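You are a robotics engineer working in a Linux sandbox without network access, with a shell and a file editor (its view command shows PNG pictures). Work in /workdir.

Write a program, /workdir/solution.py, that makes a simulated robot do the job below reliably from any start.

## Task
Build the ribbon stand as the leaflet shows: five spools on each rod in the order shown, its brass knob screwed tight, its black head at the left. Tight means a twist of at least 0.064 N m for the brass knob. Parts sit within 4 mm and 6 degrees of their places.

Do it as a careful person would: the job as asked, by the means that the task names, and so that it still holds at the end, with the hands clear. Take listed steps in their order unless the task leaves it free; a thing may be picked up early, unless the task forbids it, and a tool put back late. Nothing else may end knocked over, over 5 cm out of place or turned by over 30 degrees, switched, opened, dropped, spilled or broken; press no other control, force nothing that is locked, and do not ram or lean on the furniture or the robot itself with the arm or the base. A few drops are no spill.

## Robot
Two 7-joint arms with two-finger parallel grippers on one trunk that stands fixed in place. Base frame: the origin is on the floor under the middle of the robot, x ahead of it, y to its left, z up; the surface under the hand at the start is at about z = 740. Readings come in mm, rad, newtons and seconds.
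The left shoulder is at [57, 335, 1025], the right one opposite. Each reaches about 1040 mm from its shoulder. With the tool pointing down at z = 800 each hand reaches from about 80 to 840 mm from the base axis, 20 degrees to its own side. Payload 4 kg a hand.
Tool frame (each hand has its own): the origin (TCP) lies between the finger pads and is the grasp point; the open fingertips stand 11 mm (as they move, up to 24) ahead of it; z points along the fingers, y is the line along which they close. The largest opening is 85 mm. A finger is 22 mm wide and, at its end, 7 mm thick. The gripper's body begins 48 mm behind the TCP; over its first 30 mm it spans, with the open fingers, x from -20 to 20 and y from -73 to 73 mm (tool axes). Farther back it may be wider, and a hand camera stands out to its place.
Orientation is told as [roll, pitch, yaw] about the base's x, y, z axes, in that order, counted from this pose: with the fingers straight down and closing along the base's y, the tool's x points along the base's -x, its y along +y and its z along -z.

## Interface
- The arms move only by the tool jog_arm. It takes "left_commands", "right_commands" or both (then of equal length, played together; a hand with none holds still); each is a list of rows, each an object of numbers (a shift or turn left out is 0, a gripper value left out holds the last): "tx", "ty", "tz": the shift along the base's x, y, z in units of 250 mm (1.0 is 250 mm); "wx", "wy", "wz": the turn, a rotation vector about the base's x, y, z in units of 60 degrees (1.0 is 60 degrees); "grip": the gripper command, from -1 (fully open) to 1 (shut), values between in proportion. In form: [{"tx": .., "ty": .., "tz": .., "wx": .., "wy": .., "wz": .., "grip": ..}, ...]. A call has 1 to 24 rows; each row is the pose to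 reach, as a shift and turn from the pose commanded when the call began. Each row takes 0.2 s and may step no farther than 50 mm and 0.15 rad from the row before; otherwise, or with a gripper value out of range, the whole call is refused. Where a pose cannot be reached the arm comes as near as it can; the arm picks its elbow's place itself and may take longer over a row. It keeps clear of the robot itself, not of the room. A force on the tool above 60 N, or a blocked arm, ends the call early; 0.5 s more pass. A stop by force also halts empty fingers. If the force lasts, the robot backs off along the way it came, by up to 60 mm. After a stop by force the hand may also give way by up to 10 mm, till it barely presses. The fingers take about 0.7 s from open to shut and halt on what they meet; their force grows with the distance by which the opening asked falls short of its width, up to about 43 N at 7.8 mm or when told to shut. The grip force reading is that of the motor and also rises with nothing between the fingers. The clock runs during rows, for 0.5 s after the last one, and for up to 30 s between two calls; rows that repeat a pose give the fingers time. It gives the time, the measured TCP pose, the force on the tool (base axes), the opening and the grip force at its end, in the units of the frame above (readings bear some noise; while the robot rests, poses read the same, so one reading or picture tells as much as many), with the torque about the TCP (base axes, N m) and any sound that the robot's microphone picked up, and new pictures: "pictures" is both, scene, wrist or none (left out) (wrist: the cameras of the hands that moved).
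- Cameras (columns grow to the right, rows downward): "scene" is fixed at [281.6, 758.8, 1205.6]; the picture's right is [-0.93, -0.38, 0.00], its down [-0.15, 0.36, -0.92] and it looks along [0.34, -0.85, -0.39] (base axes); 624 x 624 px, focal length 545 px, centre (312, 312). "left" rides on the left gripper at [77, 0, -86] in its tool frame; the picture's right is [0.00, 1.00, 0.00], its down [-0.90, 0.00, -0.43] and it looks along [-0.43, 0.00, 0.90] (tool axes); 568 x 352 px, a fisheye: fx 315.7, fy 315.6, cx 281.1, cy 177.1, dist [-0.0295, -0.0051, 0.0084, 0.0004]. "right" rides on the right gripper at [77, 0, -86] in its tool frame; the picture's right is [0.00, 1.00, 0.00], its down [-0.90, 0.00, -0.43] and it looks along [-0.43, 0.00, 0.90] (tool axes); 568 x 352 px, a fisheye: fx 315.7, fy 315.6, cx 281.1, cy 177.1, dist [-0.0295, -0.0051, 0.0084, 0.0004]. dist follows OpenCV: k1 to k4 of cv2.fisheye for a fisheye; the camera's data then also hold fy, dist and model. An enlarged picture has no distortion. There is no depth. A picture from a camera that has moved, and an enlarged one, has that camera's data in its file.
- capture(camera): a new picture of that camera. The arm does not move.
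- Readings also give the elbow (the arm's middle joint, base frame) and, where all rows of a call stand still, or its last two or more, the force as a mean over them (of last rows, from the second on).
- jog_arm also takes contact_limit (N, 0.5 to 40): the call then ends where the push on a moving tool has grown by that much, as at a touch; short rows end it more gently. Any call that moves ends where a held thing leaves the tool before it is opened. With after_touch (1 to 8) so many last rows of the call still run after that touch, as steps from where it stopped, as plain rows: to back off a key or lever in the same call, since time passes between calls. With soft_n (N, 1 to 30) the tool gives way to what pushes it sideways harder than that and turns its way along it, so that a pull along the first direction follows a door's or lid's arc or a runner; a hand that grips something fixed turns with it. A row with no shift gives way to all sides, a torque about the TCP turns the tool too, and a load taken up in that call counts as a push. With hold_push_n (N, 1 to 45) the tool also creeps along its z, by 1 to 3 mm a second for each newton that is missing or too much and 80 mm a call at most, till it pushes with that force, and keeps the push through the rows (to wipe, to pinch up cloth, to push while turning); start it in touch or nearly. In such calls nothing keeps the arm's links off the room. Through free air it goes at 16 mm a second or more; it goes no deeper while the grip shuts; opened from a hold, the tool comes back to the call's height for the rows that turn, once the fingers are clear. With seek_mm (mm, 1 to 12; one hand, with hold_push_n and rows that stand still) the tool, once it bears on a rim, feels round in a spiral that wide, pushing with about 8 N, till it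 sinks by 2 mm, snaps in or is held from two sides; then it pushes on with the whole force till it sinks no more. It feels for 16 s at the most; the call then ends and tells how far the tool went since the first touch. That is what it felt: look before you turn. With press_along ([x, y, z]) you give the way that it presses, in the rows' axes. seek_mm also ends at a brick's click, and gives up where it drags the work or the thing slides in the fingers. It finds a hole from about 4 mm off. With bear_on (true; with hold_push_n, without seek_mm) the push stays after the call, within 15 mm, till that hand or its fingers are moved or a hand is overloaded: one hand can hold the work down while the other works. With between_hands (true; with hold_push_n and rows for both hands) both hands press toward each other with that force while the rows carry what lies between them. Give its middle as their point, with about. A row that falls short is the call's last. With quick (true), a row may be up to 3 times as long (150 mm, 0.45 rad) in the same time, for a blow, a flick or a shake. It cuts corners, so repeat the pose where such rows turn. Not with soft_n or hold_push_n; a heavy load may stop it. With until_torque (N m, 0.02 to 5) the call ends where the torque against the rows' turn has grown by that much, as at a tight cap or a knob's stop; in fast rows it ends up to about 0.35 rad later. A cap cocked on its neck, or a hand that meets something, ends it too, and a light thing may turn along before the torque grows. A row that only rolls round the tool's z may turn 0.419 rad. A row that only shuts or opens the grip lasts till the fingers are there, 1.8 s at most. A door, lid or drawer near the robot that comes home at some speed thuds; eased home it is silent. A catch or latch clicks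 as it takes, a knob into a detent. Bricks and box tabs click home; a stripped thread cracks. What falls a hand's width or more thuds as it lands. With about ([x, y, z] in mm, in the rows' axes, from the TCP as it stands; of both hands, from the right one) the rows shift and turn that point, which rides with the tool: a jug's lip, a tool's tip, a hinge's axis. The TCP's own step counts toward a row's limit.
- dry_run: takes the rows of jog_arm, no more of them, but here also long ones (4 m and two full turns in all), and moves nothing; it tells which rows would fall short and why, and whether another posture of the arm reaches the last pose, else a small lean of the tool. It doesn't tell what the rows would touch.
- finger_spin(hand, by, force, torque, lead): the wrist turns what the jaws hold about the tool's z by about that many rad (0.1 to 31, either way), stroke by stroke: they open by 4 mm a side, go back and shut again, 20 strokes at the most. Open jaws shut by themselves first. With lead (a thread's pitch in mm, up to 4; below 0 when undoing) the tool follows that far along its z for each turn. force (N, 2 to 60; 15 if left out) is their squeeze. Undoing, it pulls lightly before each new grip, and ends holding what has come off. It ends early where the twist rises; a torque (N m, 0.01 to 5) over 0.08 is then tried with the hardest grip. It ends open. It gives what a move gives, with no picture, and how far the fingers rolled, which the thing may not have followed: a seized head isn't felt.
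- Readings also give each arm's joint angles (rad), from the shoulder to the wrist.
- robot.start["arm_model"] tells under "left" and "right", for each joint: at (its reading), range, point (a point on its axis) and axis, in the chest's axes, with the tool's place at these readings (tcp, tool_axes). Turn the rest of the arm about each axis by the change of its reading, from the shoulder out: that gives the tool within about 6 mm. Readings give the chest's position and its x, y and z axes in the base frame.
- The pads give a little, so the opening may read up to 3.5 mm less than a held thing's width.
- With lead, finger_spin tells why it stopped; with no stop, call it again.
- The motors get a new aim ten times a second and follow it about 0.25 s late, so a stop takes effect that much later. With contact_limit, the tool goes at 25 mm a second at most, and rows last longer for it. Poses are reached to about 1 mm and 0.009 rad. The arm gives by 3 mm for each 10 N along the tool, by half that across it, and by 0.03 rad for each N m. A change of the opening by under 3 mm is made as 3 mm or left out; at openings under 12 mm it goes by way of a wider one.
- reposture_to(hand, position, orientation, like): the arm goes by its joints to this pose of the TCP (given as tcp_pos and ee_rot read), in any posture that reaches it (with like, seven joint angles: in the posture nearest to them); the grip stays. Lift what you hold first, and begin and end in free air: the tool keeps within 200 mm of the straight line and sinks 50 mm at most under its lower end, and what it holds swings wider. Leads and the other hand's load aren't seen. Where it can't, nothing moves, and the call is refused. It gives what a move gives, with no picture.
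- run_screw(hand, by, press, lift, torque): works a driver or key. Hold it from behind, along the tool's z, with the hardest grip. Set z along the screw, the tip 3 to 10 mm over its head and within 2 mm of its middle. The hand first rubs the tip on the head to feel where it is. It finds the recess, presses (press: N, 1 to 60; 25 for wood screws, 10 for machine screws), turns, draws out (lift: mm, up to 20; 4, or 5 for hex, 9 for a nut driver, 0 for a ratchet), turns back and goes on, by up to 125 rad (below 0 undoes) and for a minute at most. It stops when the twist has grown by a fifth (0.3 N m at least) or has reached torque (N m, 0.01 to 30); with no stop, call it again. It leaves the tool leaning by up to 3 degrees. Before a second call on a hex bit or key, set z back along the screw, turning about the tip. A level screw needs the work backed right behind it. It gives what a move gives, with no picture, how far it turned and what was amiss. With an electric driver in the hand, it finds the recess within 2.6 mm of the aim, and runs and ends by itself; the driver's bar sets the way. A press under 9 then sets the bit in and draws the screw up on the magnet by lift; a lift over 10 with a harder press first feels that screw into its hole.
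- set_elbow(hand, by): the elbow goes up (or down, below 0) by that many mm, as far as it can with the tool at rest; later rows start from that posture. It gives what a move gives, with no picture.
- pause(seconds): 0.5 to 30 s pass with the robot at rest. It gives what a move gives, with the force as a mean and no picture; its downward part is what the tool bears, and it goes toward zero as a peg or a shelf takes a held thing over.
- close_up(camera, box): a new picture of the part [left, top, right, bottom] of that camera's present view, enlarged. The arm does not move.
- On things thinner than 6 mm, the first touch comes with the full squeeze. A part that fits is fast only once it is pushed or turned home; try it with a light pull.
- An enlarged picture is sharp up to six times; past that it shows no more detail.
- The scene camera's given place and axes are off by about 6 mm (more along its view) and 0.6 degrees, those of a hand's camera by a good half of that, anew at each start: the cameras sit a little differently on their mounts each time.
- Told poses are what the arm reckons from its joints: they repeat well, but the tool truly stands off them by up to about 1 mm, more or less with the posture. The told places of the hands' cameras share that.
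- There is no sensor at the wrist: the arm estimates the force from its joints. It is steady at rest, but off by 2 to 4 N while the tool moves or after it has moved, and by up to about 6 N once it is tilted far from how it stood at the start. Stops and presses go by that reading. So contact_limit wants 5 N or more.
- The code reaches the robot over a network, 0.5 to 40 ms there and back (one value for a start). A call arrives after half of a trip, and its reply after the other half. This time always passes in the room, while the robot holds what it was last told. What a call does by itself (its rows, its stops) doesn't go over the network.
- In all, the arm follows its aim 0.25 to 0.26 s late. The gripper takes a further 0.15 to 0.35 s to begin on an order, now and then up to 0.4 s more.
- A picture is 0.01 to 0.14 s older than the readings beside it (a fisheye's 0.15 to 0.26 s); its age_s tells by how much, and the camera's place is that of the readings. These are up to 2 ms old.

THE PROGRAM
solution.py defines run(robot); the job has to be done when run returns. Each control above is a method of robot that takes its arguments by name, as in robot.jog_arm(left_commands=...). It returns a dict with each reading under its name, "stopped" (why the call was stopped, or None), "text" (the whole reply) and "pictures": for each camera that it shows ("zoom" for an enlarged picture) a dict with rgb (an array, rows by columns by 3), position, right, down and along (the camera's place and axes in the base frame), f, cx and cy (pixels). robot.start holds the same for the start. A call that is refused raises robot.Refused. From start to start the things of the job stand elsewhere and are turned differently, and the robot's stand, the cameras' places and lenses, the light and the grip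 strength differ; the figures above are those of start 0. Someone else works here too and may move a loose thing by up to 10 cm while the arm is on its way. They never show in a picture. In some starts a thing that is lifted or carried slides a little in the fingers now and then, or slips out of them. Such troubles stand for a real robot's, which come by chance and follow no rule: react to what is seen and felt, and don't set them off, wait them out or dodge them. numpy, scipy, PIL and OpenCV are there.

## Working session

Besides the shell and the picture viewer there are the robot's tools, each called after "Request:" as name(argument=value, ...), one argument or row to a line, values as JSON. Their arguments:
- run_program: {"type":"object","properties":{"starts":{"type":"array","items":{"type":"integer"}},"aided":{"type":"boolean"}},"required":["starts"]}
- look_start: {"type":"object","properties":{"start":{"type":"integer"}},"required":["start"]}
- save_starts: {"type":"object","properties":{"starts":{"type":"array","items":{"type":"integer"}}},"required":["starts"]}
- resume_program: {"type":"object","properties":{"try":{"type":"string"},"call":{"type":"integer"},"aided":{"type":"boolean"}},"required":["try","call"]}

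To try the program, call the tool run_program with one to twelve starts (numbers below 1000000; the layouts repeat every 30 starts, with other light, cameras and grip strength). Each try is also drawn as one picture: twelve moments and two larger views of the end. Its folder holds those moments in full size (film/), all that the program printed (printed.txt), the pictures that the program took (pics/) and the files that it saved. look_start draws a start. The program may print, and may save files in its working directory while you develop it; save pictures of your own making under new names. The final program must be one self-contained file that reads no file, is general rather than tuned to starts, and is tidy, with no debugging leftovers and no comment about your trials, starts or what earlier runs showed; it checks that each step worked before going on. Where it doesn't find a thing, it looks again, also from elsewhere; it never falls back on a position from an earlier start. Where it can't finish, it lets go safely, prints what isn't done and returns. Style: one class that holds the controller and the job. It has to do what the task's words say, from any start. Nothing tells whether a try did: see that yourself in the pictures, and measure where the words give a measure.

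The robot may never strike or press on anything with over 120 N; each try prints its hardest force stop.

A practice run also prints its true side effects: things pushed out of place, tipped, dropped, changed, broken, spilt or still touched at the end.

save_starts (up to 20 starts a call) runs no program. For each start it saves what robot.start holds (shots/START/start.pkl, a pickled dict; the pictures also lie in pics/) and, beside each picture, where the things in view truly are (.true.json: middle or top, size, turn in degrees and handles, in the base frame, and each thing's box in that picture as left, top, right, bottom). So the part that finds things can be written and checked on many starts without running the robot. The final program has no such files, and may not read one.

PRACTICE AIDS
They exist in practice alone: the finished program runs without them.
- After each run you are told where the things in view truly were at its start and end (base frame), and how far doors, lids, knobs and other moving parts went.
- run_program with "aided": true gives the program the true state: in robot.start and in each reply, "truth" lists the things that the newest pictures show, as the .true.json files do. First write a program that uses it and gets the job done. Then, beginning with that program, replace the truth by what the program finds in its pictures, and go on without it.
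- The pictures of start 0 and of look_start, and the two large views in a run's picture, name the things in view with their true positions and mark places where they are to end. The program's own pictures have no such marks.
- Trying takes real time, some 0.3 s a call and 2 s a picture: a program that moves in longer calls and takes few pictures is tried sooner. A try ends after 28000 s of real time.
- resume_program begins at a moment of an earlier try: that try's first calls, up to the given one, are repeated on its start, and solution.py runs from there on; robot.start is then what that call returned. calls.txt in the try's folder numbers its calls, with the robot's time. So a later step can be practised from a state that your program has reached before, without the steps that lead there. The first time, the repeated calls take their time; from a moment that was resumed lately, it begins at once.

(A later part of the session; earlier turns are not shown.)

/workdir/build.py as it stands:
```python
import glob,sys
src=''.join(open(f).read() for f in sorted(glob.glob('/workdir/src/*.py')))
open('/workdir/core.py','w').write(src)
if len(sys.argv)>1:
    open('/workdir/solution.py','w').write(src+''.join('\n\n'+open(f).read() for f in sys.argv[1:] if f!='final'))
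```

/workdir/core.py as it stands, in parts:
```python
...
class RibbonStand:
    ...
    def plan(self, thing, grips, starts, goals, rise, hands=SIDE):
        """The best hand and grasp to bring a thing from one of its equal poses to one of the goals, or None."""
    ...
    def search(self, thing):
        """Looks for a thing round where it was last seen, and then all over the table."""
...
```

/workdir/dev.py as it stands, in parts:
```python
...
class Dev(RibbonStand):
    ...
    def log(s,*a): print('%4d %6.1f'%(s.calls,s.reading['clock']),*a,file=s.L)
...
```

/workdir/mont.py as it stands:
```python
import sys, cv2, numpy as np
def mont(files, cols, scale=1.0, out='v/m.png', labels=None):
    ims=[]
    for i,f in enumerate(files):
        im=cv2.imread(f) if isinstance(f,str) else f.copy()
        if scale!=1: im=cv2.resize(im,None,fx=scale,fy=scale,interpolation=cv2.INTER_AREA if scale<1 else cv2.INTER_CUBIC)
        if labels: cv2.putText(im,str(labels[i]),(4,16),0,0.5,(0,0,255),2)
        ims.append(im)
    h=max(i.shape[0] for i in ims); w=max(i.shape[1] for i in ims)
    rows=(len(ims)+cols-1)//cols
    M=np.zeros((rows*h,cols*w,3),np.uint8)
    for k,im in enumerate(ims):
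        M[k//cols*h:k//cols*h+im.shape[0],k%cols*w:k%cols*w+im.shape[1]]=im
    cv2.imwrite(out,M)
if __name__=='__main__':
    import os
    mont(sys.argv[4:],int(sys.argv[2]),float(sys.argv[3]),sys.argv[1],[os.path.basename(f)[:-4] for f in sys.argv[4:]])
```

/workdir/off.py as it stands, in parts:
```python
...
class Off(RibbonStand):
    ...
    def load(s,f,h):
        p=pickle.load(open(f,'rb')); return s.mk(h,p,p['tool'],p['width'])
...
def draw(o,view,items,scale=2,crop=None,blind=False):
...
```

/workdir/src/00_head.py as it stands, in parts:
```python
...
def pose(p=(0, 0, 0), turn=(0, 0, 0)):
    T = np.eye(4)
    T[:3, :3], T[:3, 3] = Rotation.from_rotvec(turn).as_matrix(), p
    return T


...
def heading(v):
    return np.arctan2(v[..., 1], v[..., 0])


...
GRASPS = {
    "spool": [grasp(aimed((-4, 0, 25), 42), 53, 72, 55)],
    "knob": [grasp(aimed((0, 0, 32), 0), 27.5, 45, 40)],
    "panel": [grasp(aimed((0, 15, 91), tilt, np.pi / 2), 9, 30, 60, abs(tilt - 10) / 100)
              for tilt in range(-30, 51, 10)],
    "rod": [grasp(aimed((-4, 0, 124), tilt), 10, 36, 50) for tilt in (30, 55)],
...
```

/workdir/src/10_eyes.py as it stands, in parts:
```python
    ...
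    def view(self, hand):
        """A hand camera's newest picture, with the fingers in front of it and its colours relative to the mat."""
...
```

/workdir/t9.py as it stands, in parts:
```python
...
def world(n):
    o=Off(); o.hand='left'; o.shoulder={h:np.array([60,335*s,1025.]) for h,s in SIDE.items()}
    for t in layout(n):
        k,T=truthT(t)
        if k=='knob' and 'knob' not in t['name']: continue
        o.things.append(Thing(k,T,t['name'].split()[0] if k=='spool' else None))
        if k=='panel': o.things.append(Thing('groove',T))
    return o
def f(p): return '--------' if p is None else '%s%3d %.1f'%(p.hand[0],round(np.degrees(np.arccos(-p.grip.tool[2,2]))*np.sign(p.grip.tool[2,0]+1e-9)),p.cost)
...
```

```bash
cd /workdir && ls runs/018_start12 | head -20; sed 's/joints allow a turn[^|]*//' runs/018_start12/log.txt | cut -c1-210 | head -120
```

```text
calls.txt
f008_312.pkl
f009_312.pkl
f009_454.pkl
f010_766.pkl
f011_312.pkl
f012_312.pkl
f012_766.pkl
f013_1078.pkl
f014_100.pkl
f015_100.pkl
f015_108.pkl
f016_208.pkl
f017_100.pkl
f018_100.pkl
f018_208.pkl
f019_308.pkl
f020_100.pkl
f021_100.pkl
f021_308.pkl
   1    4.6     l n20 err [-0.4 -0.2  0.4] [3 0 5] p [ 560  220 1040] q [ 0.6  0.6  0.5  1.2 -0.1  1.5 -1.7] ez 1381 F [-0.7, 0.4, 0.1] Tz -0.09 w 85.3 left | right joints allow a turn about the tool's z of: [4
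   1    4.6     r n20 err [ 0.1 -0.2  0.3] [ 3 -3  3] p [ 560 -220 1040] q [ 0.1  0.4 -0.1  1.3 -0.1  1.3  1.2] ez 1404 F [-0.8, -1.0, -1.4] Tz -0.06 w 85.3 left | right joints allow a turn about the tool's z o
   2    8.5     l n17 err [ 0.2 -0.2  0.1] [ 2  8 -5] p [ 650  220 1040] q [ 0.3  0.4  0.1  1.4  0.1  0.9 -0.2] ez 1409 F [-0.8, 0.7, -0.2] Tz -0.03 w 85.3 left | right joints allow a turn about the tool's z of
   2    8.5     r n17 err [ 0.   0.1 -0.1] [ 2  0 -4] p [ 650 -220 1040] q [ 0.4  0.4  0.3  1.4 -0.1  0.9 -0.2] ez 1408 F [-0.9, -0.7, -1.5] Tz -0.03 w 85.3 left | right joints allow a turn about the tool's z o
   3   11.1     l n10 err [ 0.   0.7 -0.8] [-2  0 -4] p [ 420  221 1039] q [ 0.5 -0.1  0.   2.1  0.3  0.8 -0.6] ez 1444 F [0.5, 1.2, -0.5] Tz -0.16 w 85.3 left | right joints allow a turn about the tool's z of:
   3   11.1     r n10 err [-0.1 -0.2 -0.1] [2 1 4] p [ 420 -220 1040] q [ 0.7 -0.1  0.2  2.1  0.3  0.8 -0.6] ez 1444 F [0.8, 0.4, -1.4] Tz 0.02 w 85.3 left | right joints allow a turn about the tool's z of: [2.
   4   13.5     l n9 err [-0.8 -0.3 -0.1] [ 0 -6  7] p [ 399  520 1040] q [ 0.   0.1  0.7  1.8 -0.2  1.1  0.7] ez 1443 F [0.3, 0.1, 0.6] Tz -0.06 w 85.3 left 
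   5   15.8     r n9 err [-0.6 -1.1  0.2] [ 0  2 -7] p [ 399 -521 1040] q [ 0.3  0.1  1.   1.8 -0.3  1.1  0.8] ez 1441 F [0.0, -0.5, -0.9] Tz -0.01 w 85.3 right 
   5   15.8 mount {'left': (array([-2.9, -0.2, -4. ]), array([-3.6, -1.4, -1.8])), 'right': (array([ 1.7, -0.6, -4.5]), array([ 1.5, -4.7, -3.2]))}
   5   15.8 detect [('base', [570, 8, 758], np.float64(1.0)), ('panel', [641, 184, 762], np.float64(1.0)), ('rod', [411, 248, 740], np.float64(1.0)), ('knob', [479, 305, 740], np.float64(1.0)), ('panel', [631, 
   5   15.8 > set_panel -67
   5   15.8 > take panel left cost 1.05 tilt 20
   6   27.7     r n2 err [0.6 0.8 0.1] [-2  2  3] p [ 401 -519 1040] q [ 0.3  0.1  1.   1.8 -0.3  1.1  0.8] ez 1441 F [-1.1, -0.3, -1.9] Tz -0.13 w 85.3 right 
   7   31.6     l n17 err [0.8 0.3 0.2] [4 4 0] p [637 184 910] q [ 0.6  0.6  0.5  1.6 -0.2  0.7 -0.3] ez 1363 F [-0.6, 0.6, 0.9] Tz -0.08 w 30.4 left 
   7   31.6   fit v8 edges 312 share 0.91 d [ 0.4  0.1 -0. ] [ 0  0 -1]
   7   31.6   TRUTH panel est-true [-0.5  0.9  0.5] yaw -80.8 -81.0 tilt 0.0 0
   8   34.6     l n6 err [-0.5 -0.   0. ] [-2  2 -5] p [656 186 853] q [ 0.6  0.7  0.4  1.6 -0.3  0.6 -0.3] ez 1335 F [-0.4, 0.9, 1.5] Tz -0.09 w 30.4 left 
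   9   35.9     l n1 err [0.9 0.5 0.1] [0 0 0] p [657 187 853] q [ 0.6  0.7  0.4  1.6 -0.3  0.6 -0.3] ez 1335 F [0.2, 0.0, 1.5] Tz -0.06 w 9.1 left 
  10   37.0     l n3 err [-0.5 -1.   0.1] [0 0 0] p [656 186 893] q [ 0.6  0.7  0.5  1.5 -0.3  0.7 -0.2] ez 1349 F [-2.4, 0.1, -1.3] Tz -0.15 w 8.8 left 
  11   41.0     l n17 err [-0.2  0.7  0.2] [-4 -2  6] p [638  21 884] q [ 0.3  0.8 -0.1  1.3 -0.2  0.8  0.9] ez 1320 F [-0.5, 1.0, -0.6] Tz -0.05 w 8.8 left 
  11   41.0   fit v9 edges 312 share 0.8 d [-0.6 -0.1  2. ] [ 0 -5  0]
  11   41.0   TRUTH panel est-true [-0.7  0.8 -2.4] yaw -156.4 -157.0 tilt 0.1 0
  11   41.0   fit v9 edges 454 share 0.94 d [ 0.6 -0.3 -0.6] [0 0 2]
  11   41.0   TRUTH base est-true [-0.6  0.7 -0.6] yaw -156.6 -157.0 tilt 0.0 0
  11   41.0 > lower . 19
  12   41.7     l n1 err [-0.1  0.1  0.1] [ 1  0 -6] p [637  20 884] q [ 0.3  0.8 -0.1  1.3 -0.2  0.8  0.9] ez 1320 F [-0.9, 1.5, -0.4] Tz -0.03 w 8.8 left 
  13   42.7     l n2 err [-0.3  0.3 -0.7] [1 0 4] p [637  20 869] q [ 0.3  0.8 -0.1  1.3 -0.2  0.8  0.9] ez 1315 F [0.0, 0.7, -0.2] Tz -0.02 w 8.8 left 
  14   44.0     l n4 err [ 0.9 -0.4 -0. ] [1 0 3] p [638  20 851] q [ 0.3  0.8 -0.1  1.3 -0.2  0.8  0.9] ez 1307 F [-1.2, 2.3, 0.5] Tz -0.08 w 8.8 left 
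  14   44.0 < lower 0.0
  14   44.0 > back_off .
  15   45.3     l n1 err [0.1 0.  0.1] [0 0 1] p [638  20 851] q [ 0.3  0.8 -0.1  1.3 -0.2  0.8  0.9] ez 1307 F [-1.2, 2.4, 1.3] Tz -0.07 w 29.6 left 
  16   46.8     l n5 err [-0.1 -0.3  0.4] [ 0  0 -1] p [630  38 907] q [ 0.3  0.7 -0.1  1.3 -0.2  0.9  0.9] ez 1337 F [0.0, 0.8, 0.1] Tz -0.02 w 29.6 left 
  16   46.8   fit v10 edges 766 share 0.91 d [ 0.1  0.3 -0.5] [ 0  0 -5]
  16   46.8   TRUTH base est-true [-0.6  0.4 -1.1] yaw -156.8 -157.0 tilt 0.0 0
  16   46.8 > set_panel 67
  16   46.8 > take panel left cost 0.05 tilt 10
  17   50.7     l n16 err [-0.4  0.6 -0.6] [ 0  0 -1] p [636 245 912] q [ 0.4  0.7  0.4  1.4 -0.2  0.9 -0.1] ez 1356 F [0.0, 0.1, 0.8] Tz 0.11 w 29.6 left 
  17   50.7   fit v11 edges 312 share 0.99 d [ 0.5  0.4 -0.4] [0 0 1]
  17   50.7   TRUTH panel est-true [-1.1 -0.   0.1] yaw -80.7 -81.0 tilt 0.0 0
  18   53.6     l n6 err [ 0.1  0.5 -0.2] [ 0  0 -1] p [647 246 852] q [ 0.4  0.8  0.4  1.4 -0.3  0.8 -0.1] ez 1330 F [0.2, 1.1, 1.6] Tz -0.11 w 29.6 left 
  19   54.7     l n1 err [ 0.1 -0.1  1.1] [0 0 0] p [647 246 854] q [ 0.4  0.8  0.4  1.4 -0.3  0.8 -0.1] ez 1331 F [0.3, 0.8, 1.5] Tz -0.11 w 8.8 left 
  20   55.9     l n3 err [-0.5 -0.1 -0.3] [0 0 0] p [646 246 893] q [ 0.4  0.7  0.4  1.4 -0.2  0.9 -0.1] ez 1345 F [-0.3, 1.0, 0.5] Tz -0.14 w 8.8 left 
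  21   60.0     l n18 err [ 0.4 -0.3 -0.2] [-4  1  3] p [514 -33 884] q [ 0.6  0.7 -0.   1.4 -0.1  0.9  0.6] ez 1351 F [0.2, 1.1, -0.1] Tz 0.01 w 8.8 left 
  21   60.0   fit v12 edges 312 share 0.92 d [ 1.   0.3 -0.5] [ 0 -2  0]
  21   60.0   TRUTH panel est-true [ 0.2 -0.2 -0.2] yaw -156.7 -157.0 tilt 0.1 0
  21   60.0   fit v12 edges 766 share 0.86 d [-0.5 -0.3 -1. ] [0 0 0]
  21   60.0   TRUTH base est-true [-0.3  0.9 -2.1] yaw -156.9 -157.0 tilt 0.0 0
  21   60.0 > lower . 19
  22   60.8     l n1 err [ 0.1 -0.6 -0.1] [-1  1 -5] p [514 -32 883] q [ 0.6  0.7 -0.   1.4 -0.1  0.9  0.6] ez 1351 F [-0.2, 0.9, 0.1] Tz -0.02 w 8.8 left 
  23   61.9     l n2 err [-0.4  0.6 -0.5] [ 4 -6  5] p [514 -31 866] q [ 0.6  0.7 -0.   1.5 -0.1  0.8  0.6] ez 1346 F [-0.3, 1.0, 0.1] Tz -0.02 w 8.8 left 
  24   63.2     l n4 err [ 0.7 -0.3  1.3] [-1  2 -4] p [515 -32 848] q [ 0.6  0.7 -0.   1.5 -0.1  0.8  0.6] ez 1338 F [0.0, -0.1, 1.9] Tz -0.09 w 8.8 left 
  24   63.2 < lower 1.3
  24   63.2 > back_off .
  25   64.5     l n1 err [ 0.1  0.  -1. ] [0 0 0] p [515 -32 847] q [ 0.6  0.7 -0.   1.5 -0.1  0.8  0.6] ez 1338 F [-0.6, 0.3, 1.8] Tz -0.05 w 30.4 left 
  26   66.3     l n6 err [-0.6 -0.2  0.7] [0 0 0] p [510 -22 907] q [ 0.6  0.6 -0.   1.4 -0.1  0.9  0.6] ez 1363 F [-0.1, 1.0, 0.3] Tz 0.06 w 30.4 left 
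  26   66.3   fit v13 edges 1078 share 0.89 d [-0.2 -0.1  0.1] [ 0  0 -2]
  26   66.3   TRUTH base est-true [-0.2  1.1 -2. ] yaw -157.0 -157.0 tilt 0.0 0
  26   66.3 > thread rod red
  26   66.3 > take red left cost 1.25 tilt 42
  27   69.5     l n13 err [ 0.4  0.5 -0.8] [ 4  3 -1] p [ 607 -231  805] q [ 0.5  1.1 -0.4  1.2 -0.3  0.3  0.9] ez 1225 F [-0.4, 3.0, 1.4] Tz -0.19 w 72.0 left 
  27   69.5   fit v14 edges 100 share 1.0 d [-0.9 -1.   0.3] [0 0 0]
  27   69.5   TRUTH red est-true [-0.8  0.7  0.3] yaw -70.0 -90.0 tilt 0.0 0
  28   72.3     l n6 err [-0.2 -0.2  0.7] [-2 -2 -1] p [ 618 -266  766] q [ 0.5  1.2 -0.4  1.1 -0.3  0.3  0.9] ez 1180 F [-0.8, 1.8, 0.6] Tz -0.04 w 72.0 left 
  29   74.1     l n1 err [0.  0.2 0. ] [0 0 0] p [ 618 -266  766] q [ 0.5  1.2 -0.4  1.1 -0.3  0.3  0.9] ez 1180 F [-1.1, 1.6, 0.7] Tz -0.02 w 52.8 left 
  30   75.2     l n3 err [ 0.2 -0.3 -0.6] [1 0 0] p [ 618 -266  805] q [ 0.5  1.1 -0.3  1.1 -0.3  0.3  0.9] ez 1208 F [0.1, 1.6, -0.1] Tz -0.22 w 52.8 left 
  31   80.6     l n24 err [-1.   0.   0.2] [1 4 2] p [410 327 932] q [-1.1  0.6 -0.8  1.9 -0.3  1.   2.1] ez 1365 F [-0.7, 3.0, 0.7] Tz 0.05 w 52.8 left 
  32   81.3     l n1 err [ 1.2 -0.3  0.1] [1 4 2] p [412 327 932] q [-1.1  0.6 -0.8  1.9 -0.3  1.   2.1] ez 1364 F [-0.9, 2.7, 1.7] Tz 0.04 w 52.8 left 
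  32   81.3   fit v15 edges 100 share 0.94 d [ 1.2  0.5 -0.6] [  0 -32   0]
  32   81.3   TRUTH red est-true [-0.5  0.9  2.3] yaw -89.9 -109.0 tilt 1.9 0
  32   81.3   fit v15 edges 108 share 0.8 d [ 0.9  0.3 -0. ] [0 0 0]
  32   81.3   TRUTH rod est-true [-0.3  0.5 -0. ] yaw 0.0 -163.0 tilt 0.0 0
  32   81.3 > lower . 128.0
  33   82.5     l n3 err [-0.7 -0.3  0. ] [ 2 -7 -2] p [411 253 932] q [-1.   0.6 -0.9  2.  -0.4  0.9  2. ] ez 1368 F [-1.7, 2.3, 1.0] Tz 0.07 w 52.8 left 
  34   83.2     l n1 err [ 0.4  0.6 -0.2] [-3  1 -3] p [412 254 922] q [-1.   0.7 -0.9  2.  -0.4  0.9  2. ] ez 1361 F [-0.8, 3.0, 0.9] Tz -0.05 w 52.8 left 
  35   88.6     l n24 err [ 0.4  0.  -0. ] [-3  1 -1] p [412 253 804] q [-0.9  0.9 -0.7  2.1 -0.3  0.6  2.1] ez 1275 F [0.1, 2.5, 1.1] Tz 0.02 w 52.8 left 
  36   89.5     l n2 err [-0.1  0.4  0.4] [-2  0  7] p [412 253 795] q [-0.9  1.  -0.7  2.1 -0.3  0.5  2.1] ez 1267 F [-0.3, 2.6, 2.4] Tz 0.06 w 52.8 left 
  36   89.5 < lower 0.4
  36   89.5 > back_off .
  37   90.6     l n1 err [-0.1 -0.2  0. ] [0 0 0] p [412 253 795] q [-0.9  1.  -0.7  2.1 -0.3  0.5  2.1] ez 1267 F [-0.7, 2.8, 2.7] Tz 0.09 w 72.0 left 
  38   92.2     l n5 err [ 0.1  0.1 -0.1] [0 0 0] p [412 292 834] q [-1.   0.9 -0.7  2.  -0.3  0.7  2.2] ez 1302 F [-1.2, 1.6, 1.2] Tz 0.05 w 72.0 left 
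  38   92.2   fit v16 edges 208 share 0.89 d [-0.2 -0.2  0.6] [0 0 0]
  38   92.2   TRUTH rod est-true [-0.5  0.2  0.6] yaw 0.0 -163.0 tilt 0.0 0
  38   92.2 > thread rod orange
  38   92.2 > take orange left cost 1.71 tilt 42
  39   97.4     l n23 err [-0.2 -0.3 -0.3] [-1  1 -2] p [ 676 -161  806] q [ 0.4  1.1 -0.3  1.2 -0.4  0.3  1. ] ez 1230 F [-0.2, 2.1, 1.7] Tz -0.22 w 72.0 left 
  39   97.4   fit v17 edges 100 share 1.0 d [-1.1 -0.7  0.3] [0 0 0]
  39   97.4   TRUTH orange est-true [-1.2  0.9  0.3] yaw -60.0 103.0 tilt 0.0 0
  40  100.1     l n6 err [-0.9  0.1 -0.3] [ 6 -3 -2] p [ 693 -192  765] q [ 0.5  1.2 -0.3  1.1 -0.4  0.3  0.9] ez 1185 F [-1.3, 3.2, -0.1] Tz -0.06 w 72.0 left 
  41  102.0     l n1 err [0.4 0.3 0.1] [-2 -1 -1] p [ 693 -191  765] q [ 0.5  1.2 -0.3  1.1 -0.4  0.3  0.9] ez 1185 F [-2.0, 2.7, 0.8] Tz -0.02 w 52.5 left 
  42  103.1     l n3 err [ 0.1 -1.   0.8] [2 0 0] p [ 693 -192  806] q [ 0.5  1.1 -0.2  1.1 -0.4  0.3  0.9] ez 1212 F [-1.4, 2.4, 0.9] Tz -0.11 w 52.5 left 
  43  108.5     l n24 err [-0.3  0.9  0.2] [-2  2  4] p [411 329 932] q [-1.   0.6 -0.6  1.9 -0.4  1.1  2.2] ez 1378 F [0.1, 1.3, 0.5] Tz -0.11 w 52.5 left 
  43  108.5   fit v18 edges 100 share 0.95 d [1.  0.5 0.1] [  0 -26   0]
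  43  108.5   TRUTH orange est-true [-0.3  0.6  1.2] yaw -89.8 74.0 tilt 1.4 0
  43  108.5   fit v18 edges 208 share 0.89 d [-0.1 -0.1 -0. ] [0 0 0]
  43  108.5   TRUTH rod est-true [-0.6  0.1  0.6] yaw 0.0 -163.0 tilt 0.0 0
  43  108.5 > lower . 106.0
  44  109.8     l n4 err [-0.1 -0.4 -0.1] [ 5 -1 -2] p [412 253 931] q [-0.9  0.6 -0.7  2.  -0.5  0.9  2.1] ez 1384 F [-0.6, 3.5, 0.4] Tz 0.01 w 52.5 left 
  45  110.6     l n1 err [ 0.1 -0.5 -0.6] [ 1 -1  0] p [412 253 922] q [-0.9  0.6 -0.7  2.  -0.5  0.9  2.2] ez 1379 F [-0.5, 3.0, 0.1] Tz -0.02 w 52.5 left 
  46  115.5     l n22 err [0.7 0.3 0.3] [-9  3  0] p [412 254 817] q [-0.8  0.9 -0.6  2.1 -0.4  0.6  2.3] ez 1303 F [-0.6, 2.1, 1.1] Tz -0.01 w 52.5 left 
  46  115.5 < lower 0.3
  46  115.5 > back_off .
  47  116.6     l n1 err [0. 0. 0.] [0 0 0] p [412 254 817] q [-0.8  0.9 -0.6  2.1 -0.4  0.6  2.3] ez 1303 F [-0.6, 2.2, 1.2] Tz -0.01 w 72.3 left 
  48  118.2     l n5 err [-0.7  0.6 -0.5] [0 0 0] p [412 292 856] q [-0.9  0.8 -0.6  2.  -0.4  0.8  2.3] ez 1334 F [-1.7, 1.6, 1.0] Tz 0.0 w 72.3 left 
  48  118.2   fit v19 edges 308 share 0.87 d [ 0.4 -0.1  0.3] [0 0 0]
  48  118.2   TRUTH rod est-true [-0.3 -0.   0.9] yaw 0.0 -163.0 tilt 0.0 0
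  48  118.2 > thread rod yellow
  48  118.2 > take yellow left cost 1.63 tilt 42
  49  123.2     l n22 err [ 0.1 -0.5  0.7] [ 4 -1  3] p [ 406 -229  807] q [ 0.4  1.  -0.6  1.7 -0.6  0.1  1.5] ez 1265 F [0.2, 2.9, 0.3] Tz -0.1 w 72.3 left 
  49  123.2   fit v20 edges 100 share 1.0 d [-1.  -0.9  0.4] [0 0 0]
  49  123.2   TRUTH yellow est-true [-0.3  1.3  0.4] yaw -90.0 63.0 tilt 0.0 0
  50  126.0     l n6 err [ 0.4  0.2 -0.5] [ 4 -1  1] p [ 405 -264  765] q [ 0.5  1.1 -0.6  1.6 -0.6  0.1  1.5] ez 1224 F [-1.5, 2.9, 1.1] Tz 0.04 w 72.3 left 
  51  127.6     l n1 err [-0.3  0.  -0.3] [-1  1 -7] p [ 405 -264  765] q [ 0.5  1.1 -0.6  1.6 -0.6  0.1  1.5] ez 1224 F [-1.4, 2.5, 0.1] Tz -0.02 w 54.1 left 
  52  128.7     l n3 err [-0.3 -0.1  0.7] [ 2 -2  1] p [ 404 -265  805] q [ 0.5  1.  -0.5  1.6 -0.6  0.2  1.4] ez 1259 F [-1.7, 2.3, 0.4] Tz 0.01 w 54.1 left 
  53  134.1     l n24 err [ 0.1  0.2 -0.6] [-3  0  2] p [412 327 930] q [-0.8  0.5 -0.4  1.9 -0.5  1.1  2.3] ez 1387 F [-1.2, 1.7, 1.7] Tz 0.05 w 54.1 left 
  53  134.1   fit v21 edges 100 share 0.92 d [ 1.4  0.3 -0.6] [  0 -32   0]
  53  134.1   TRUTH yellow est-true [-0.5  0.9  1.5] yaw -89.9 63.0 tilt 1.7 0
  53  134.1   fit v21 edges 308 share 0.93 d [0.1 0.5 0. ] [0 0 0]
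  53  134.1   TRUTH rod est-true [-0.2  0.5  0.9] yaw 0.0 -163.0 tilt 0.0 0
  53  134.1 > lower . 84.0
  54  135.3     l n3 err [0.  0.1 0.2] [-3  5  0] p [412 253 931] q [-0.7  0.5 -0.5  2.  -0.6  1.   2.3] ez 1392 F [-2.3, 1.9, 1.9] Tz 0.06 w 54.1 left 
```

```bash
cd /workdir && sed 's/\(left\|right\) *\(| right \)\?joints allow a turn.*\]//' runs/018_start7/log.txt | grep -v -e TRUTH -e fit | sed 's/err \[[^]]*\] \[[^]]*\]//; s/F \[.*\] Tz [-0-9.]*//' | cut -c1-200 | head -90; python3 - <<'E'
import re,numpy as np
for st in (12,7):
    E=[]
    for l in open(f'/workdir/runs/018_start{st}/log.txt'):
        m=re.search(r' (l|r) n(\d+) err \[([^]]*)\] \[([^]]*)\]',l)
        if m and m.group(1)=='l': E.append([float(x) for x in (m.group(3)+' '+m.group(4)).split()])
    E=np.array(E); E=E[np.abs(E[:,:3]).max(1)<2.5]
    if len(E)>30:
        C=np.cumsum(E,0); print(st,len(E),E.std(0).round(2),C.std(0).round(2)); print([np.corrcoef(E[1:,k],E[:-1,k])[0,1].round(2) for k in range(6)]); print(C[::6].round(1))
E
```

```text
   1    4.6     l n20  p [ 560  220 1040] q [ 0.5  0.5  0.3  1.2  0.   1.5 -1.8] ez 1387  w 85.2 
   1    4.6     r n20  p [ 560 -220 1040] q [ 0.3  0.4  0.3  1.4 -0.3  1.3  1.2] ez 1406  w 85.2 
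   2    8.3     l n16  p [ 650  220 1040] q [ 0.2  0.4 -0.1  1.4  0.2  0.9 -0.3] ez 1410  w 85.2 
   2    8.3     r n16  p [ 650 -220 1040] q [ 0.6  0.5  0.6  1.5 -0.3  0.9  0. ] ez 1401  w 85.2 
   3   10.8     l n10  p [ 420  220 1040] q [ 0.3 -0.1 -0.1  2.1  0.2  0.8 -0.6] ez 1444  w 85.2 
   3   10.8     r n10  p [ 420 -220 1040] q [ 1.1 -0.1  0.6  2.1  0.4  0.8 -0.7] ez 1443  w 85.2 
   4   13.2     l n9  p [ 400  520 1040] q [-0.1  0.1  0.5  1.8 -0.2  1.1  0.7] ez 1443  w 85.2 
   5   15.5     r n9  p [ 399 -520 1040] q [ 1.4 -0.4  1.6  1.8  0.3  1.1  0.2] ez 1421  w 85.2 
   5   15.5 mount {'left': (array([-0.3,  0.8,  4.5]), array([ 3.7, -2.3,  1.8])), 'right': (array([ 2.4,  0.2, -2.4]), array([-6.4, -1. , -0.6]))}
   5   15.5 detect [('base', [486, 22, 758], np.float64(1.0)), ('panel', [729, 121, 762], np.float64(1.0)), ('rod', [433, 291, 740], np.float64(1.0)), ('knob', [540, 353, 740], np.float64(1.0)), ('pan
   5   15.5 > set_panel -67
   5   15.5 > take panel right cost 1.03 tilt 40
   6   31.3     r n24  p [ 671   33 1040] q [ 3.1 -1.   1.6  1.3  1.5  1.2 -0.9] ez 1253  w 29.5 right hand out of reach, approached as far as the arm can: row 17 (row 17: joint 1 at its end (1 is at 
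   6   31.3 > start_afresh .
   7   32.0     r n2  p [ 672   31 1051] q [ 3.1 -1.   1.6  1.3  1.5  1.2 -0.9] ez 1257  w 29.5 right hand out of reach, approached as far as the arm can: row 1 (row 1: joint 1 at its end (1 is at the
   8   42.4     r  p [ 696   84 1070] q [ 0.5  0.7 -0.3  1.1  0.4  0.8 -0.4] ez 1356  w 29.5 
   9   44.5     r n8  p [708 110 900] q [ 0.6  0.9 -0.1  1.3  0.5  0.4 -0.5] ez 1299  w 29.5 
  10   47.5     r n7  p [743 126 851] q [ 0.6  1.  -0.1  1.1  0.5  0.4 -0.5] ez 1249  w 29.5 
  11   48.6     r n1  p [742 126 852] q [ 0.6  1.  -0.1  1.1  0.5  0.4 -0.5] ez 1250  w 8.8 
  12   49.7     r n3  p [743 126 892] q [ 0.6  1.  -0.2  1.1  0.5  0.5 -0.5] ez 1267  w 8.8 
  13   52.6     r n12  p [505  88 884] q [ 1.4  0.8  0.5  1.7  0.6  0.5 -1.5] ez 1331  w 8.8 
  13   52.6 > lower . 19
  14   53.4     r n1  p [504  88 883] q [ 1.4  0.7  0.5  1.7  0.6  0.5 -1.5] ez 1331  w 8.8 
  15   54.3     r n2  p [503  89 868] q [ 1.4  0.8  0.5  1.7  0.6  0.5 -1.6] ez 1321  w 8.8 
  16   55.6     r n4  p [505  87 850] q [ 1.4  0.8  0.5  1.7  0.6  0.4 -1.6] ez 1311  w 8.8 
  16   55.6 < lower 0.9
  16   55.6 > back_off .
  17   56.7     r n1  p [505  87 850] q [ 1.4  0.8  0.5  1.7  0.6  0.4 -1.6] ez 1311  w 29.5 
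  18   58.2     r n5  p [467  90 896] q [ 1.5  0.7  0.5  1.7  0.6  0.6 -1.6] ez 1343  w 29.5 
  18   58.2 > set_panel 67
  18   58.2 > take panel left cost 0.51 tilt 20
  19   63.3     r n22  p [ 399 -520 1040] q [ 1.4 -0.3  1.7  1.8  0.2  1.1  0.3] ez 1429  w 29.5 
  20   67.6     l n19  p [697 172 909] q [ 0.6  0.8  0.4  1.2 -0.   0.9 -0.8] ez 1320  w 29.5 
  21   70.5     l n7  p [715 182 853] q [ 0.5  0.9  0.4  1.2 -0.1  0.8 -0.7] ez 1290  w 29.5 
  22   71.6     l n1  p [715 182 853] q [ 0.5  0.9  0.4  1.2 -0.1  0.8 -0.7] ez 1291  w 8.8 
  23   72.7     l n3  p [715 182 894] q [ 0.5  0.8  0.4  1.2 -0.1  0.9 -0.7] ez 1305  w 8.8 
  24   76.8     l n18  p [496 -46 884] q [ 1.   0.6  0.3  1.6  0.1  0.7 -0.8] ez 1364  w 8.8 
  24   76.8 > lower . 19
  25   77.6     l n1  p [498 -45 883] q [ 1.   0.6  0.3  1.6  0.1  0.7 -0.8] ez 1363  w 8.8 
  26   78.5     l n2  p [497 -45 869] q [ 1.   0.7  0.3  1.6  0.1  0.6 -0.9] ez 1358  w 8.8 
  27   79.8     l n4  p [498 -45 849] q [ 1.   0.7  0.3  1.6  0.1  0.6 -0.8] ez 1350  w 9.2 
  27   79.8 < lower -0.3
  27   79.8 > back_off .
  28   81.1     l n1  p [498 -44 849] q [ 1.   0.7  0.3  1.6  0.1  0.6 -0.8] ez 1350  w 29.5 
  29   82.6     l n5  p [477 -43 906] q [ 1.   0.6  0.3  1.6  0.1  0.7 -0.9] ez 1379  w 29.5 
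  29   82.6 > thread rod red
  29   82.6 > take red right cost 1.15 tilt 42
  30   87.1     l n19  p [ 400  520 1040] q [ 0.2  0.1  0.9  1.8 -0.2  1.1  0.8] ez 1442  w 29.5 
  31   91.8     r n21  p [ 693 -211  806] q [ 3.1 -1.1  2.3  1.7  1.8  1.2 -2.1] ez 1225  w 72.0 
  32   94.6     r n6  p [ 726 -229  766] q [ 3.  -1.2  2.3  1.6  1.9  1.1 -2.1] ez 1188  w 72.0 
  33   96.3     r n1  p [ 726 -229  766] q [ 3.  -1.2  2.3  1.6  1.9  1.1 -2.1] ez 1188  w 53.2 
  34   97.5     r n3  p [ 726 -229  806] q [ 3.  -1.1  2.3  1.6  1.8  1.2 -2. ] ez 1216  w 53.2 
  35  100.4     r n22  p [588 -46 931] q [ 3.1 -1.1  1.6  1.8  1.7  1.6 -1.7] ez 1208  w 53.2 right hand out of reach, approached as far as the arm can: row 10 (row 10: joint 1 at its end (1 is at the
  35  100.4 > start_afresh .
  36  101.9     r n5  p [ 588  -47 1071] q [ 3.1 -0.9  1.4  1.5  1.6  1.7 -1.5] ez 1278  w 53.2 
  36  101.9 SETBACK the robot refused a move (it found no way there; nothing moved)
  36  101.9 Traceback (most recent call last):
  File "solution.py", line 634, in obey
    self.reading = control(**arguments)
                   ~~~~~~~^^^^^^^^^^^^^
  File "solution.py", line 1002, in wrapped
    r=control(**k); s.calls+=1; s.reading=r
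           ~~~~~~~~~~~~^^
Refused: it found no way there; nothing moved

The above exception was the direct cause of the following exception:

Traceback (most recent call last):
  File "solution.py", line 1064, in run
    try: s.build()
         ~~~~~~~^^
  File "solution.py", line 983, in build
    self.thread(rod, colour)
    ~~~~~~~~~~~^^^^^^^^^^^^^
  File "solution.py", line 1054, in f
    try: r=getattr(RibbonStand,name)(s,*a,**k)
           ~~~~~~~~~~~~~~~~~~~~~~~~~^^^^^^^^^^
  File "solution.py", line 925, in thread
    self.confirm(rod, self.carry(raised(plan.goal, rise) @ pose((-75, 0, 0))))
                      ~~~~~~~~~~^^^^^^^^^^^^^^^^^^^^^^^^^^^^^^^^^^^^^^^^^^^^^
  File "solution.py", line 1036, in carry
    v=RibbonStand.carry(s,*a,**k); s.against_truth(s.held.thing,v); return v
  File "solution.py", line 876, in carry
    view = self.travel(T @ inverse(self.held.T), look=True)
  File "solution.py", line 698, in travel
    self.start_afresh(goal)
12 82 [0.42 0.42 0.44 2.43 2.41 2.85] [0.31 0.35 0.31 2.92 2.82 2.55]
[np.float64(-0.52), np.float64(-0.44), np.float64(-0.46), np.float64(-0.14), np.float64(-0.2), np.float64(-0.31)]
[[-0.4 -0.2  0.4  3.   0.   5. ]
 [ 0.2  0.8 -0.1  5.   8.  -2. ]
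 [ 0.1  0.5 -0.3  4.   6.   6. ]
 [-0.3  0.8 -0.1  0.   7.   6. ]
 [ 0.   0.8 -0.5  6.   7.   1. ]
 [-0.5 -0.1 -0.1  9.   6.   2. ]
 [ 0.   0.5 -0.3  0.   9.   3. ]
 [-0.7 -0.1 -0.2 10.   5.   2. ]
 [-0.5  0.5 -0.5  8.   7.  -1. ]
 [-0.4  0.1  0.1  4.   4.   2. ]
 [-0.6  0.4  0.2  1.   9.   0. ]
 [-0.9  0.8 -0.2  0.   7.   3. ]
 [-0.1  0.5 -0.1 -2.  13.  -1. ]
 [-0.3  0.8  0.   2.  11.  -2. ]]
```

```bash
cd /workdir && cat t9.py truth.py; cat t1.py; ls; cat runs/018_start12/calls.txt | head -5
```

```text
from off import *
def Thing(kind,T,name=None): return SimpleNamespace(kind=kind,T=T,name=name or kind,parts=[])
def world(n):
    o=Off(); o.hand='left'; o.shoulder={h:np.array([60,335*s,1025.]) for h,s in SIDE.items()}
    for t in layout(n):
        k,T=truthT(t)
        if k=='knob' and 'knob' not in t['name']: continue
        o.things.append(Thing(k,T,t['name'].split()[0] if k=='spool' else None))
        if k=='panel': o.things.append(Thing('groove',T))
    return o
def f(p): return '--------' if p is None else '%s%3d %.1f'%(p.hand[0],round(np.degrees(np.arccos(-p.grip.tool[2,2]))*np.sign(p.grip.tool[2,0]+1e-9)),p.cost)
if __name__=='__main__':
  for n in range(20):
    o=world(n); t0=time.time(); K=lambda k:[t for t in o.things if t.kind==k]
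    base=K('base')[0]; out=[]
    P=K('panel')
    for x in(-67,67):
        pl=[(o.plan(p,GRASPS['panel'],p.T[None],(base.T@pose((x,0,0)))[None],30),p) for p in K('panel')]
        pl.sort(key=lambda e:e[0].cost if e[0] else 99); out.append(f(pl[0][0])); p=pl[0][1]
        o.things=[t for t in o.things if t is not p]; p.T=pose((x,0,0)); base.parts.append(p)
    rods=K('rod'); 
    res=[]
    for order in (rods,rods[::-1]):
      keep=list(o.things); r=[]; bp=list(base.parts)
      for rod,(nm,(y,z),cols) in zip(order,ROWS):
        rod.parts=[]; s=''
        for k,c in enumerate(cols):
            sp=[t for t in o.things if t.name==c]
            if not sp: s+='?'; rod.parts.append(Thing('spool',pose((0,0,28+22*k)),c)); continue
            sp=sp[0]; pl=o.plan(sp,GRASPS['spool'],sp.T@SPINS,rod.T@pose((0,0,31+22*k))@SPINS,135-22*k)
            s+=pl.hand[0] if pl else '-'
            o.things=[t for t in o.things if t is not sp]; rod.parts.append(Thing('spool',pose((0,0,28+22*k)),c))
        kn=K('knob')[0]; pl=o.plan(kn,GRASPS['knob'],kn.T@SPINS,rod.T@pose((0,0,149))@SPINS,15); s+=' '+(pl.hand[0] if pl else '-')
        rod.parts.append(Thing('knob',pose((0,0,143))))
        seat=pose((-85.5,y,z),(0,np.pi/2,0))
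        pl=o.plan(rod,GRASPS['loaded rod'],rod.T@SPINS,base.T@seat@SPINS,55); s+=' '+f(pl)
        o.things=[t for t in o.things if t is not rod]; q=Thing('rod',seat); q.parts=rod.parts; base.parts.append(q); r.append(s)
      res.append(' / '.join(r)); o.things=keep; base.parts=bp
      for rod in rods: rod.parts=[]
    print('%2d'%n,'%4d %4d %4d'%(*base.T[:2,3],np.degrees(heading(base.T[:3,0]))),' '.join(out),'|',' || '.join(res),round(time.time()-t0,1))
import json,pickle,numpy as np
def layout(s):
    T={}
    for c in ['scene','left','right']:
        for t in json.load(open(f'shots/{s}/pics/000_{c}.true.json'))['things']:
            T[(t['name'],tuple(t['centre']))]=t
    return list(T.values())
from off import *
import sys
for n in [0,1,2,3,4,5,6,8,9,10,13,14]:
    o,V=survey(n); t0=time.time(); o.calibrate(V); t1=time.time(); o.detect(V,o.things)
    tru=[(t['name'],)+truthT(t) for t in layout(n)]; out=[]
    for t in o.things:
        if t.T is None: out.append('!!'+t.name); continue
        d=min([(apart(t.T,U),nm,kk,U) for nm,kk,U in tru if kk==t.kind and (kk!='spool' or nm.split()[0]==t.name)]+[(999,)],key=lambda e:e[0])
        out.append('%s%.1f(%.2f)'%(t.name[:2],d[0],o.fit(V,shape_of(t),t.T,(1,1,0,0,0,0))[1]))
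    print(n,round(t1-t0,1),round(time.time()-t1,1),' '.join(out))
build.py
core.py
dev.py
e1.py
e10.py
e2.py
e3.py
e4.py
e5.py
e6.py
e7.py
e8.py
e9.py
kin0.py
lib0.py
mont.py
off.py
pics
plotl.py
rect.py
runs
shots
solution.py
src
start0
t.py
t1.py
t2.py
t3.py
t4.py
t5.py
t6.py
t7.py
t8.py
t9.py
truth.py
v
1 4.6 s jog_arm
2 8.5 s jog_arm
3 11.1 s jog_arm
4 13.5 s jog_arm
5 15.8 s jog_arm
```

View /workdir/start0/pics/000_scene.png

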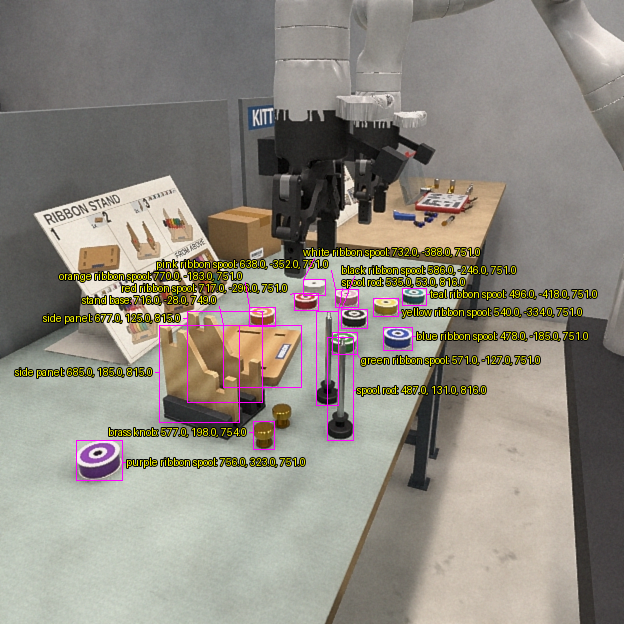

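```bash
cd /workdir && sed -i 's/o=Off(); o.hand=.left.;/o=Off(); o.things=[]; o.hand="left";/' t9.py && cat > t10.py <<'E'
from t9 import *
for n in range(20):
    o=world(n); K=lambda k:[t for t in o.things if t.kind==k]
    base=K('base')[0]; out=[]
    for x in(-67,67):
        for p in K('panel'):
            out.append(f(o.plan(p,GRASPS['panel'],p.T[None],(base.T@pose((x,0,0)))[None],30)))
        out.append('|')
    print('%2d'%n,'%4d %4d %4d'%(*base.T[:2,3],np.degrees(heading(base.T[:3,0]))),' rack','%4d %4d %4d'%(*K('panel')[0].T[:2,3],np.degrees(heading(K('panel')[0].T[:3,0]))),'  '.join(out), 'rods',[np.round(r.T[:2,3]).astype(int).tolist() for r in K('rod')])
E
python3 t10.py; python3 t9.py
```

```text
 0  716  -28  -80  rack  685  185  -97 l 50 1.0  l 50 0.9  |  l 50 1.2  l 50 1.1  | rods [[535, 53], [487, 131]]
 1  597  -13   89  rack  759   90  -85 --------  --------  |  --------  --------  | rods [[464, 165], [646, 217]]
 2  705   27  -65  rack  752  270  -68 l 50 0.9  l 50 0.9  |  l 50 1.1  l 50 1.1  | rods [[511, 153], [458, 223]]
 3  563  -20   59  rack  772  173 -103 --------  r 40 2.5  |  --------  --------  | rods [[612, 145], [537, 207]]
 4  595    8  148  rack  712  268  -94 l 20 1.7  l 20 1.7  |  l 20 1.1  l 20 1.2  | rods [[513, 206], [588, 217]]
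 5  630   -1    5  rack  777  251  -85 l 20 1.8  l 20 1.9  |  --------  r 50 2.3  | rods [[458, 200], [665, 141]]
 6  646    1  169  rack  723  226  -89 l 50 1.7  l 50 1.7  |  l 20 1.0  l 20 1.1  | rods [[470, 9], [443, 132]]
 7  487   22  -92  rack  702  174  -63 l 20 1.0  l 30 1.2  |  l 40 0.9  l 40 0.9  | rods [[500, 209], [433, 291]]
 8  537  -83   76  rack  739  115  -83 r 30 2.6  r 30 2.3  |  l 10 2.5  r 20 2.6  | rods [[501, 79], [569, 137]]
 9  532   19   -6  rack  582  220  -76 r 50 1.1  r 40 1.1  |  r 50 1.1  r 40 1.1  | rods [[435, 147], [393, 236]]
10  496 -118   -7  rack  748  -28 -101 r 40 1.5  r 30 1.4  |  r 50 1.2  r 40 1.2  | rods [[563, 47], [404, 90]]
11  603    2   -4  rack  707  233  -79 l 20 1.4  l 20 1.5  |  r 50 1.6  r 50 1.5  | rods [[579, 159], [534, 242]]
12  570    7 -157  rack  633  243  -81 l 20 0.9  l 20 0.8  |  l 10 0.8  l 20 0.8  | rods [[428, 185], [412, 248]]
13  611  -96 -168  rack  698  239 -116 l 40 1.1  l 40 1.3  |  l 20 0.8  l 20 0.8  | rods [[563, 78], [634, 44]]
14  684    9   31  rack  740  266  -92 --------  r 50 2.5  |  --------  --------  | rods [[451, 148], [465, 246]]
15  532  -95    1  rack  740   48 -103 r 50 1.3  r 50 1.2  |  r 50 1.3  r 50 1.2  | rods [[445, 68], [431, 151]]
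16  672  -91   76  rack  744  151 -118 --------  --------  |  --------  --------  | rods [[417, 88], [581, 95]]
17  505  -78   15  rack  690  135 -115 l 20 1.7  r 50 1.5  |  l 10 1.8  r 50 1.5  | rods [[522, 71], [534, 181]]
18  524 -115   22  rack  737   53  -86 r 50 1.4  r 40 1.5  |  r 50 1.4  r 40 1.4  | rods [[537, 132], [505, 206]]
19  704 -108  177  rack  751  134 -113 --------  --------  |  l 50 1.3  l 30 1.3  | rods [[610, 77], [632, 259]]
 0  716  -28  -80 l 50 0.9 l 50 1.0 | rrlll l r 70 0.8 / lllrr l r 70 0.7 || rrllr l l 88 0.8 / lllrr l r 70 0.7 2.2
 1  597  -13   89 -------- -------- | rrlrr l r 88 1.0 / rllrr l r 70 0.3 || rrlll l l 80 0.8 / rrlrr l r 70 0.7 2.2
 2  705   27  -65 l 50 0.9 l 50 0.9 | rrllr l r 70 0.6 / rrlrr l r 70 0.6 || rrlrr l l 88 0.9 / lllrr l r 70 0.6 2.2
 3  563  -20   59 r 40 2.5 -------- | lllrl l l 80 1.5 / rllrr l l 70 0.6 || rrlrr l l 80 0.8 / lllrr l l 70 0.5 2.4
 4  595    8  148 l 20 1.7 l 20 0.5 | rrlrl l r 80 1.1 / llllr l r 70 0.7 || rrlrl l l 80 1.9 / lllrr l r 60 0.9 2.2
 5  630   -1    5 l 20 1.8 r 50 2.3 | rrlrl l r 88 0.8 / lllrr l l 88 0.4 || rrlrl l l 88 0.9 / rrlrr l l 88 0.7 2.1
 6  646    1  169 l 50 1.7 l 20 0.4 | rllll l r 80 1.3 / rlllr - r 70 1.1 || rrlll - l 80 1.6 / rlllr l l 70 1.2 2.6
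 7  487   22  -92 l 20 1.0 l 30 0.5 | rrlll l l 70 0.9 / rrlrr l l 70 0.6 || rrlrl l l 70 0.6 / rlllr l l 70 0.4 2.3
 8  537  -83   76 r 30 2.3 l 10 1.7 | rrlrr l r 80 1.1 / rllrr l r 70 0.5 || rrlrr l l 80 0.9 / lllrr l r 70 0.7 2.4
 9  532   19   -6 r 40 1.1 l 10 0.6 | rllll l l 80 1.7 / lrlrr l l 80 0.7 || rllrl l l 80 0.9 / llllr l l 80 0.6 2.6
10  496 -118   -7 r 30 1.4 r 40 0.9 | rrlrr l l 88 0.7 / rrlrr l l 80 0.6 || rrlrr l l 88 0.9 / rrlrr l l 80 0.3 2.2
11  603    2   -4 l 20 1.4 r 40 1.3 | rrlrl l r 88 1.5 / rllrr l l 88 0.6 || rrlrl l r 88 0.6 / rllrr l l 88 0.5 2.2
12  570    7 -157 l 20 0.8 l 10 0.1 | rrlrl l l 70 1.2 / lllrr l l 70 1.1 || lllll l l 70 1.1 / lllrr l l 70 1.0 2.1
13  611  -96 -168 l 40 1.1 l 20 0.2 | rrlrr l l 70 0.9 / rllrr l l 70 0.8 || -rrrr l l 70 1.4 / rllrr l l 70 0.8 2.3
14  684    9   31 r 50 2.5 -------- | rrlrl l l 88 1.6 / rllrr l l 70 0.5 || lrlrl l l 88 1.6 / rllrr l l 70 0.5 2.0
15  532  -95    1 r 50 1.2 r 50 1.2 | rllrr l l 88 2.1 / rrlrr l l 70 0.6 || rllrr l l 88 1.0 / rllrr l l 70 0.5 2.2
16  672  -91   76 -------- -------- | rrlrl l r 88 1.1 / rllrr l r 70 0.5 || rrlll l r 88 1.2 / rllrr l r 70 0.5 2.2
17  505  -78   15 r 50 1.5 l 10 1.1 | rrlll l r 70 0.9 / rllrl l l 70 0.4 || rrlll l l 80 0.7 / rllrl l l 70 0.3 2.3
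18  524 -115   22 r 50 1.4 r 30 1.1 | rrlrr l r 80 0.9 / rrlrr l l 70 0.4 || rrlrr l l 88 0.9 / rrlrr l l 70 0.3 2.3
19  704 -108  177 -------- l 30 0.8 | rrlrr l l 70 1.1 / rllrr l l 70 1.0 || rrllr l r 70 1.1 / rllrr l l 70 1.0 1.6
```

```bash
cd /workdir && cat >> off.py <<'E'
def vload(run,n,o=None):
    """a Dev view -> (Off, view, record)"""
    d=pickle.load(open(f'runs/{run}/v{n:03d}.pkl','rb')); o=o or Off()
    p=dict(d['pic']); p['rgb']=cv2.imdecode(p['rgb'],1)
    o.mount=d['mount']; o.mat=dict(d['mat']); o.things=d['things']; o.held=d['held']; o.hand=d['hand']; o._T=d['tool']; o._w=d['w']; o.reading={'pictures':{d['hand']:p}}
    return o,o.view(d['hand']),d
def fload(run,n,edges): return pickle.load(open(f'runs/{run}/f{n:03d}_{edges}.pkl','rb'))
def rv(T): return Rotation.from_matrix(T[:3,:3]).as_rotvec()
E
sed 's/\(left\|right\) *\(| right \)\?joints allow a turn.*\]//' runs/018_start10/log.txt | grep -e TRUTH -e fit -e '>' -e SETB | cut -c1-150 | head -30
cat > t.py <<'E'
from off import *
ims=[]
for n in (9,12):
    try:
        o,v,d=vload('018_start10',n); F=fload('018_start10',n,312)
    except Exception as e: print(e); continue
    print([t for t in d['truth'] if 'panel' in t['name']])
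    ims.append(draw(o,v,[(F['form'],F['T'])],scale=2))
cv2.imwrite('v/a.png',np.vstack(ims))
E
python3 t.py
```

```text
   5   15.2 > set_panel -67
   5   15.2 > take panel right cost 1.23 tilt 30
   6   30.6   fit v8 edges 312 share 0.89 d [ 0.3 -0.6 -0.1] [ 0  0 -1]
   6   30.6   TRUTH panel est-true [0.2 0.4 0.4] yaw -101.5 -101.0 tilt 0.0 0
  10   40.6   fit v9 edges 312 share 0.76 d [-5.5  0.   2.5] [ 0 65  0]
  10   40.6   TRUTH panel est-true [-0.  -3.8  1.2] yaw -7.5 -8.0 tilt 3.6 6
  10   40.6   fit v9 edges 454 share 0.98 d [ 0.4 -0.6  0.3] [ 0  0 -1]
  10   40.6   TRUTH base est-true [ 0.6 -0.5  0.3] yaw -7.4 -7.0 tilt 0.0 0
  10   40.6 > lower . 19
  13   43.6 SETBACK the panel's tabs don't go into their slots
<run_path>.RibbonStand.Setback: the panel's tabs don't go into their slots
[{'name': 'side panel', 'centre': [748.0, -28.0, 815.0], 'size': [9.0, 128.0, 139.0], 'yaw': -101.0, 'tilt': 0, 'foot_top_z': [746.0, 885.0]}, {'name': 'side panel', 'centre': [430.0, -107.0, 840.0], 'size': [9.0, 128.0, 139.0], 'yaw': -8.0, 'tilt': 6, 'foot_top_z': [764.0, 916.0]}]
[Errno 2] No such file or directory: 'runs/018_start10/v012.pkl'
```

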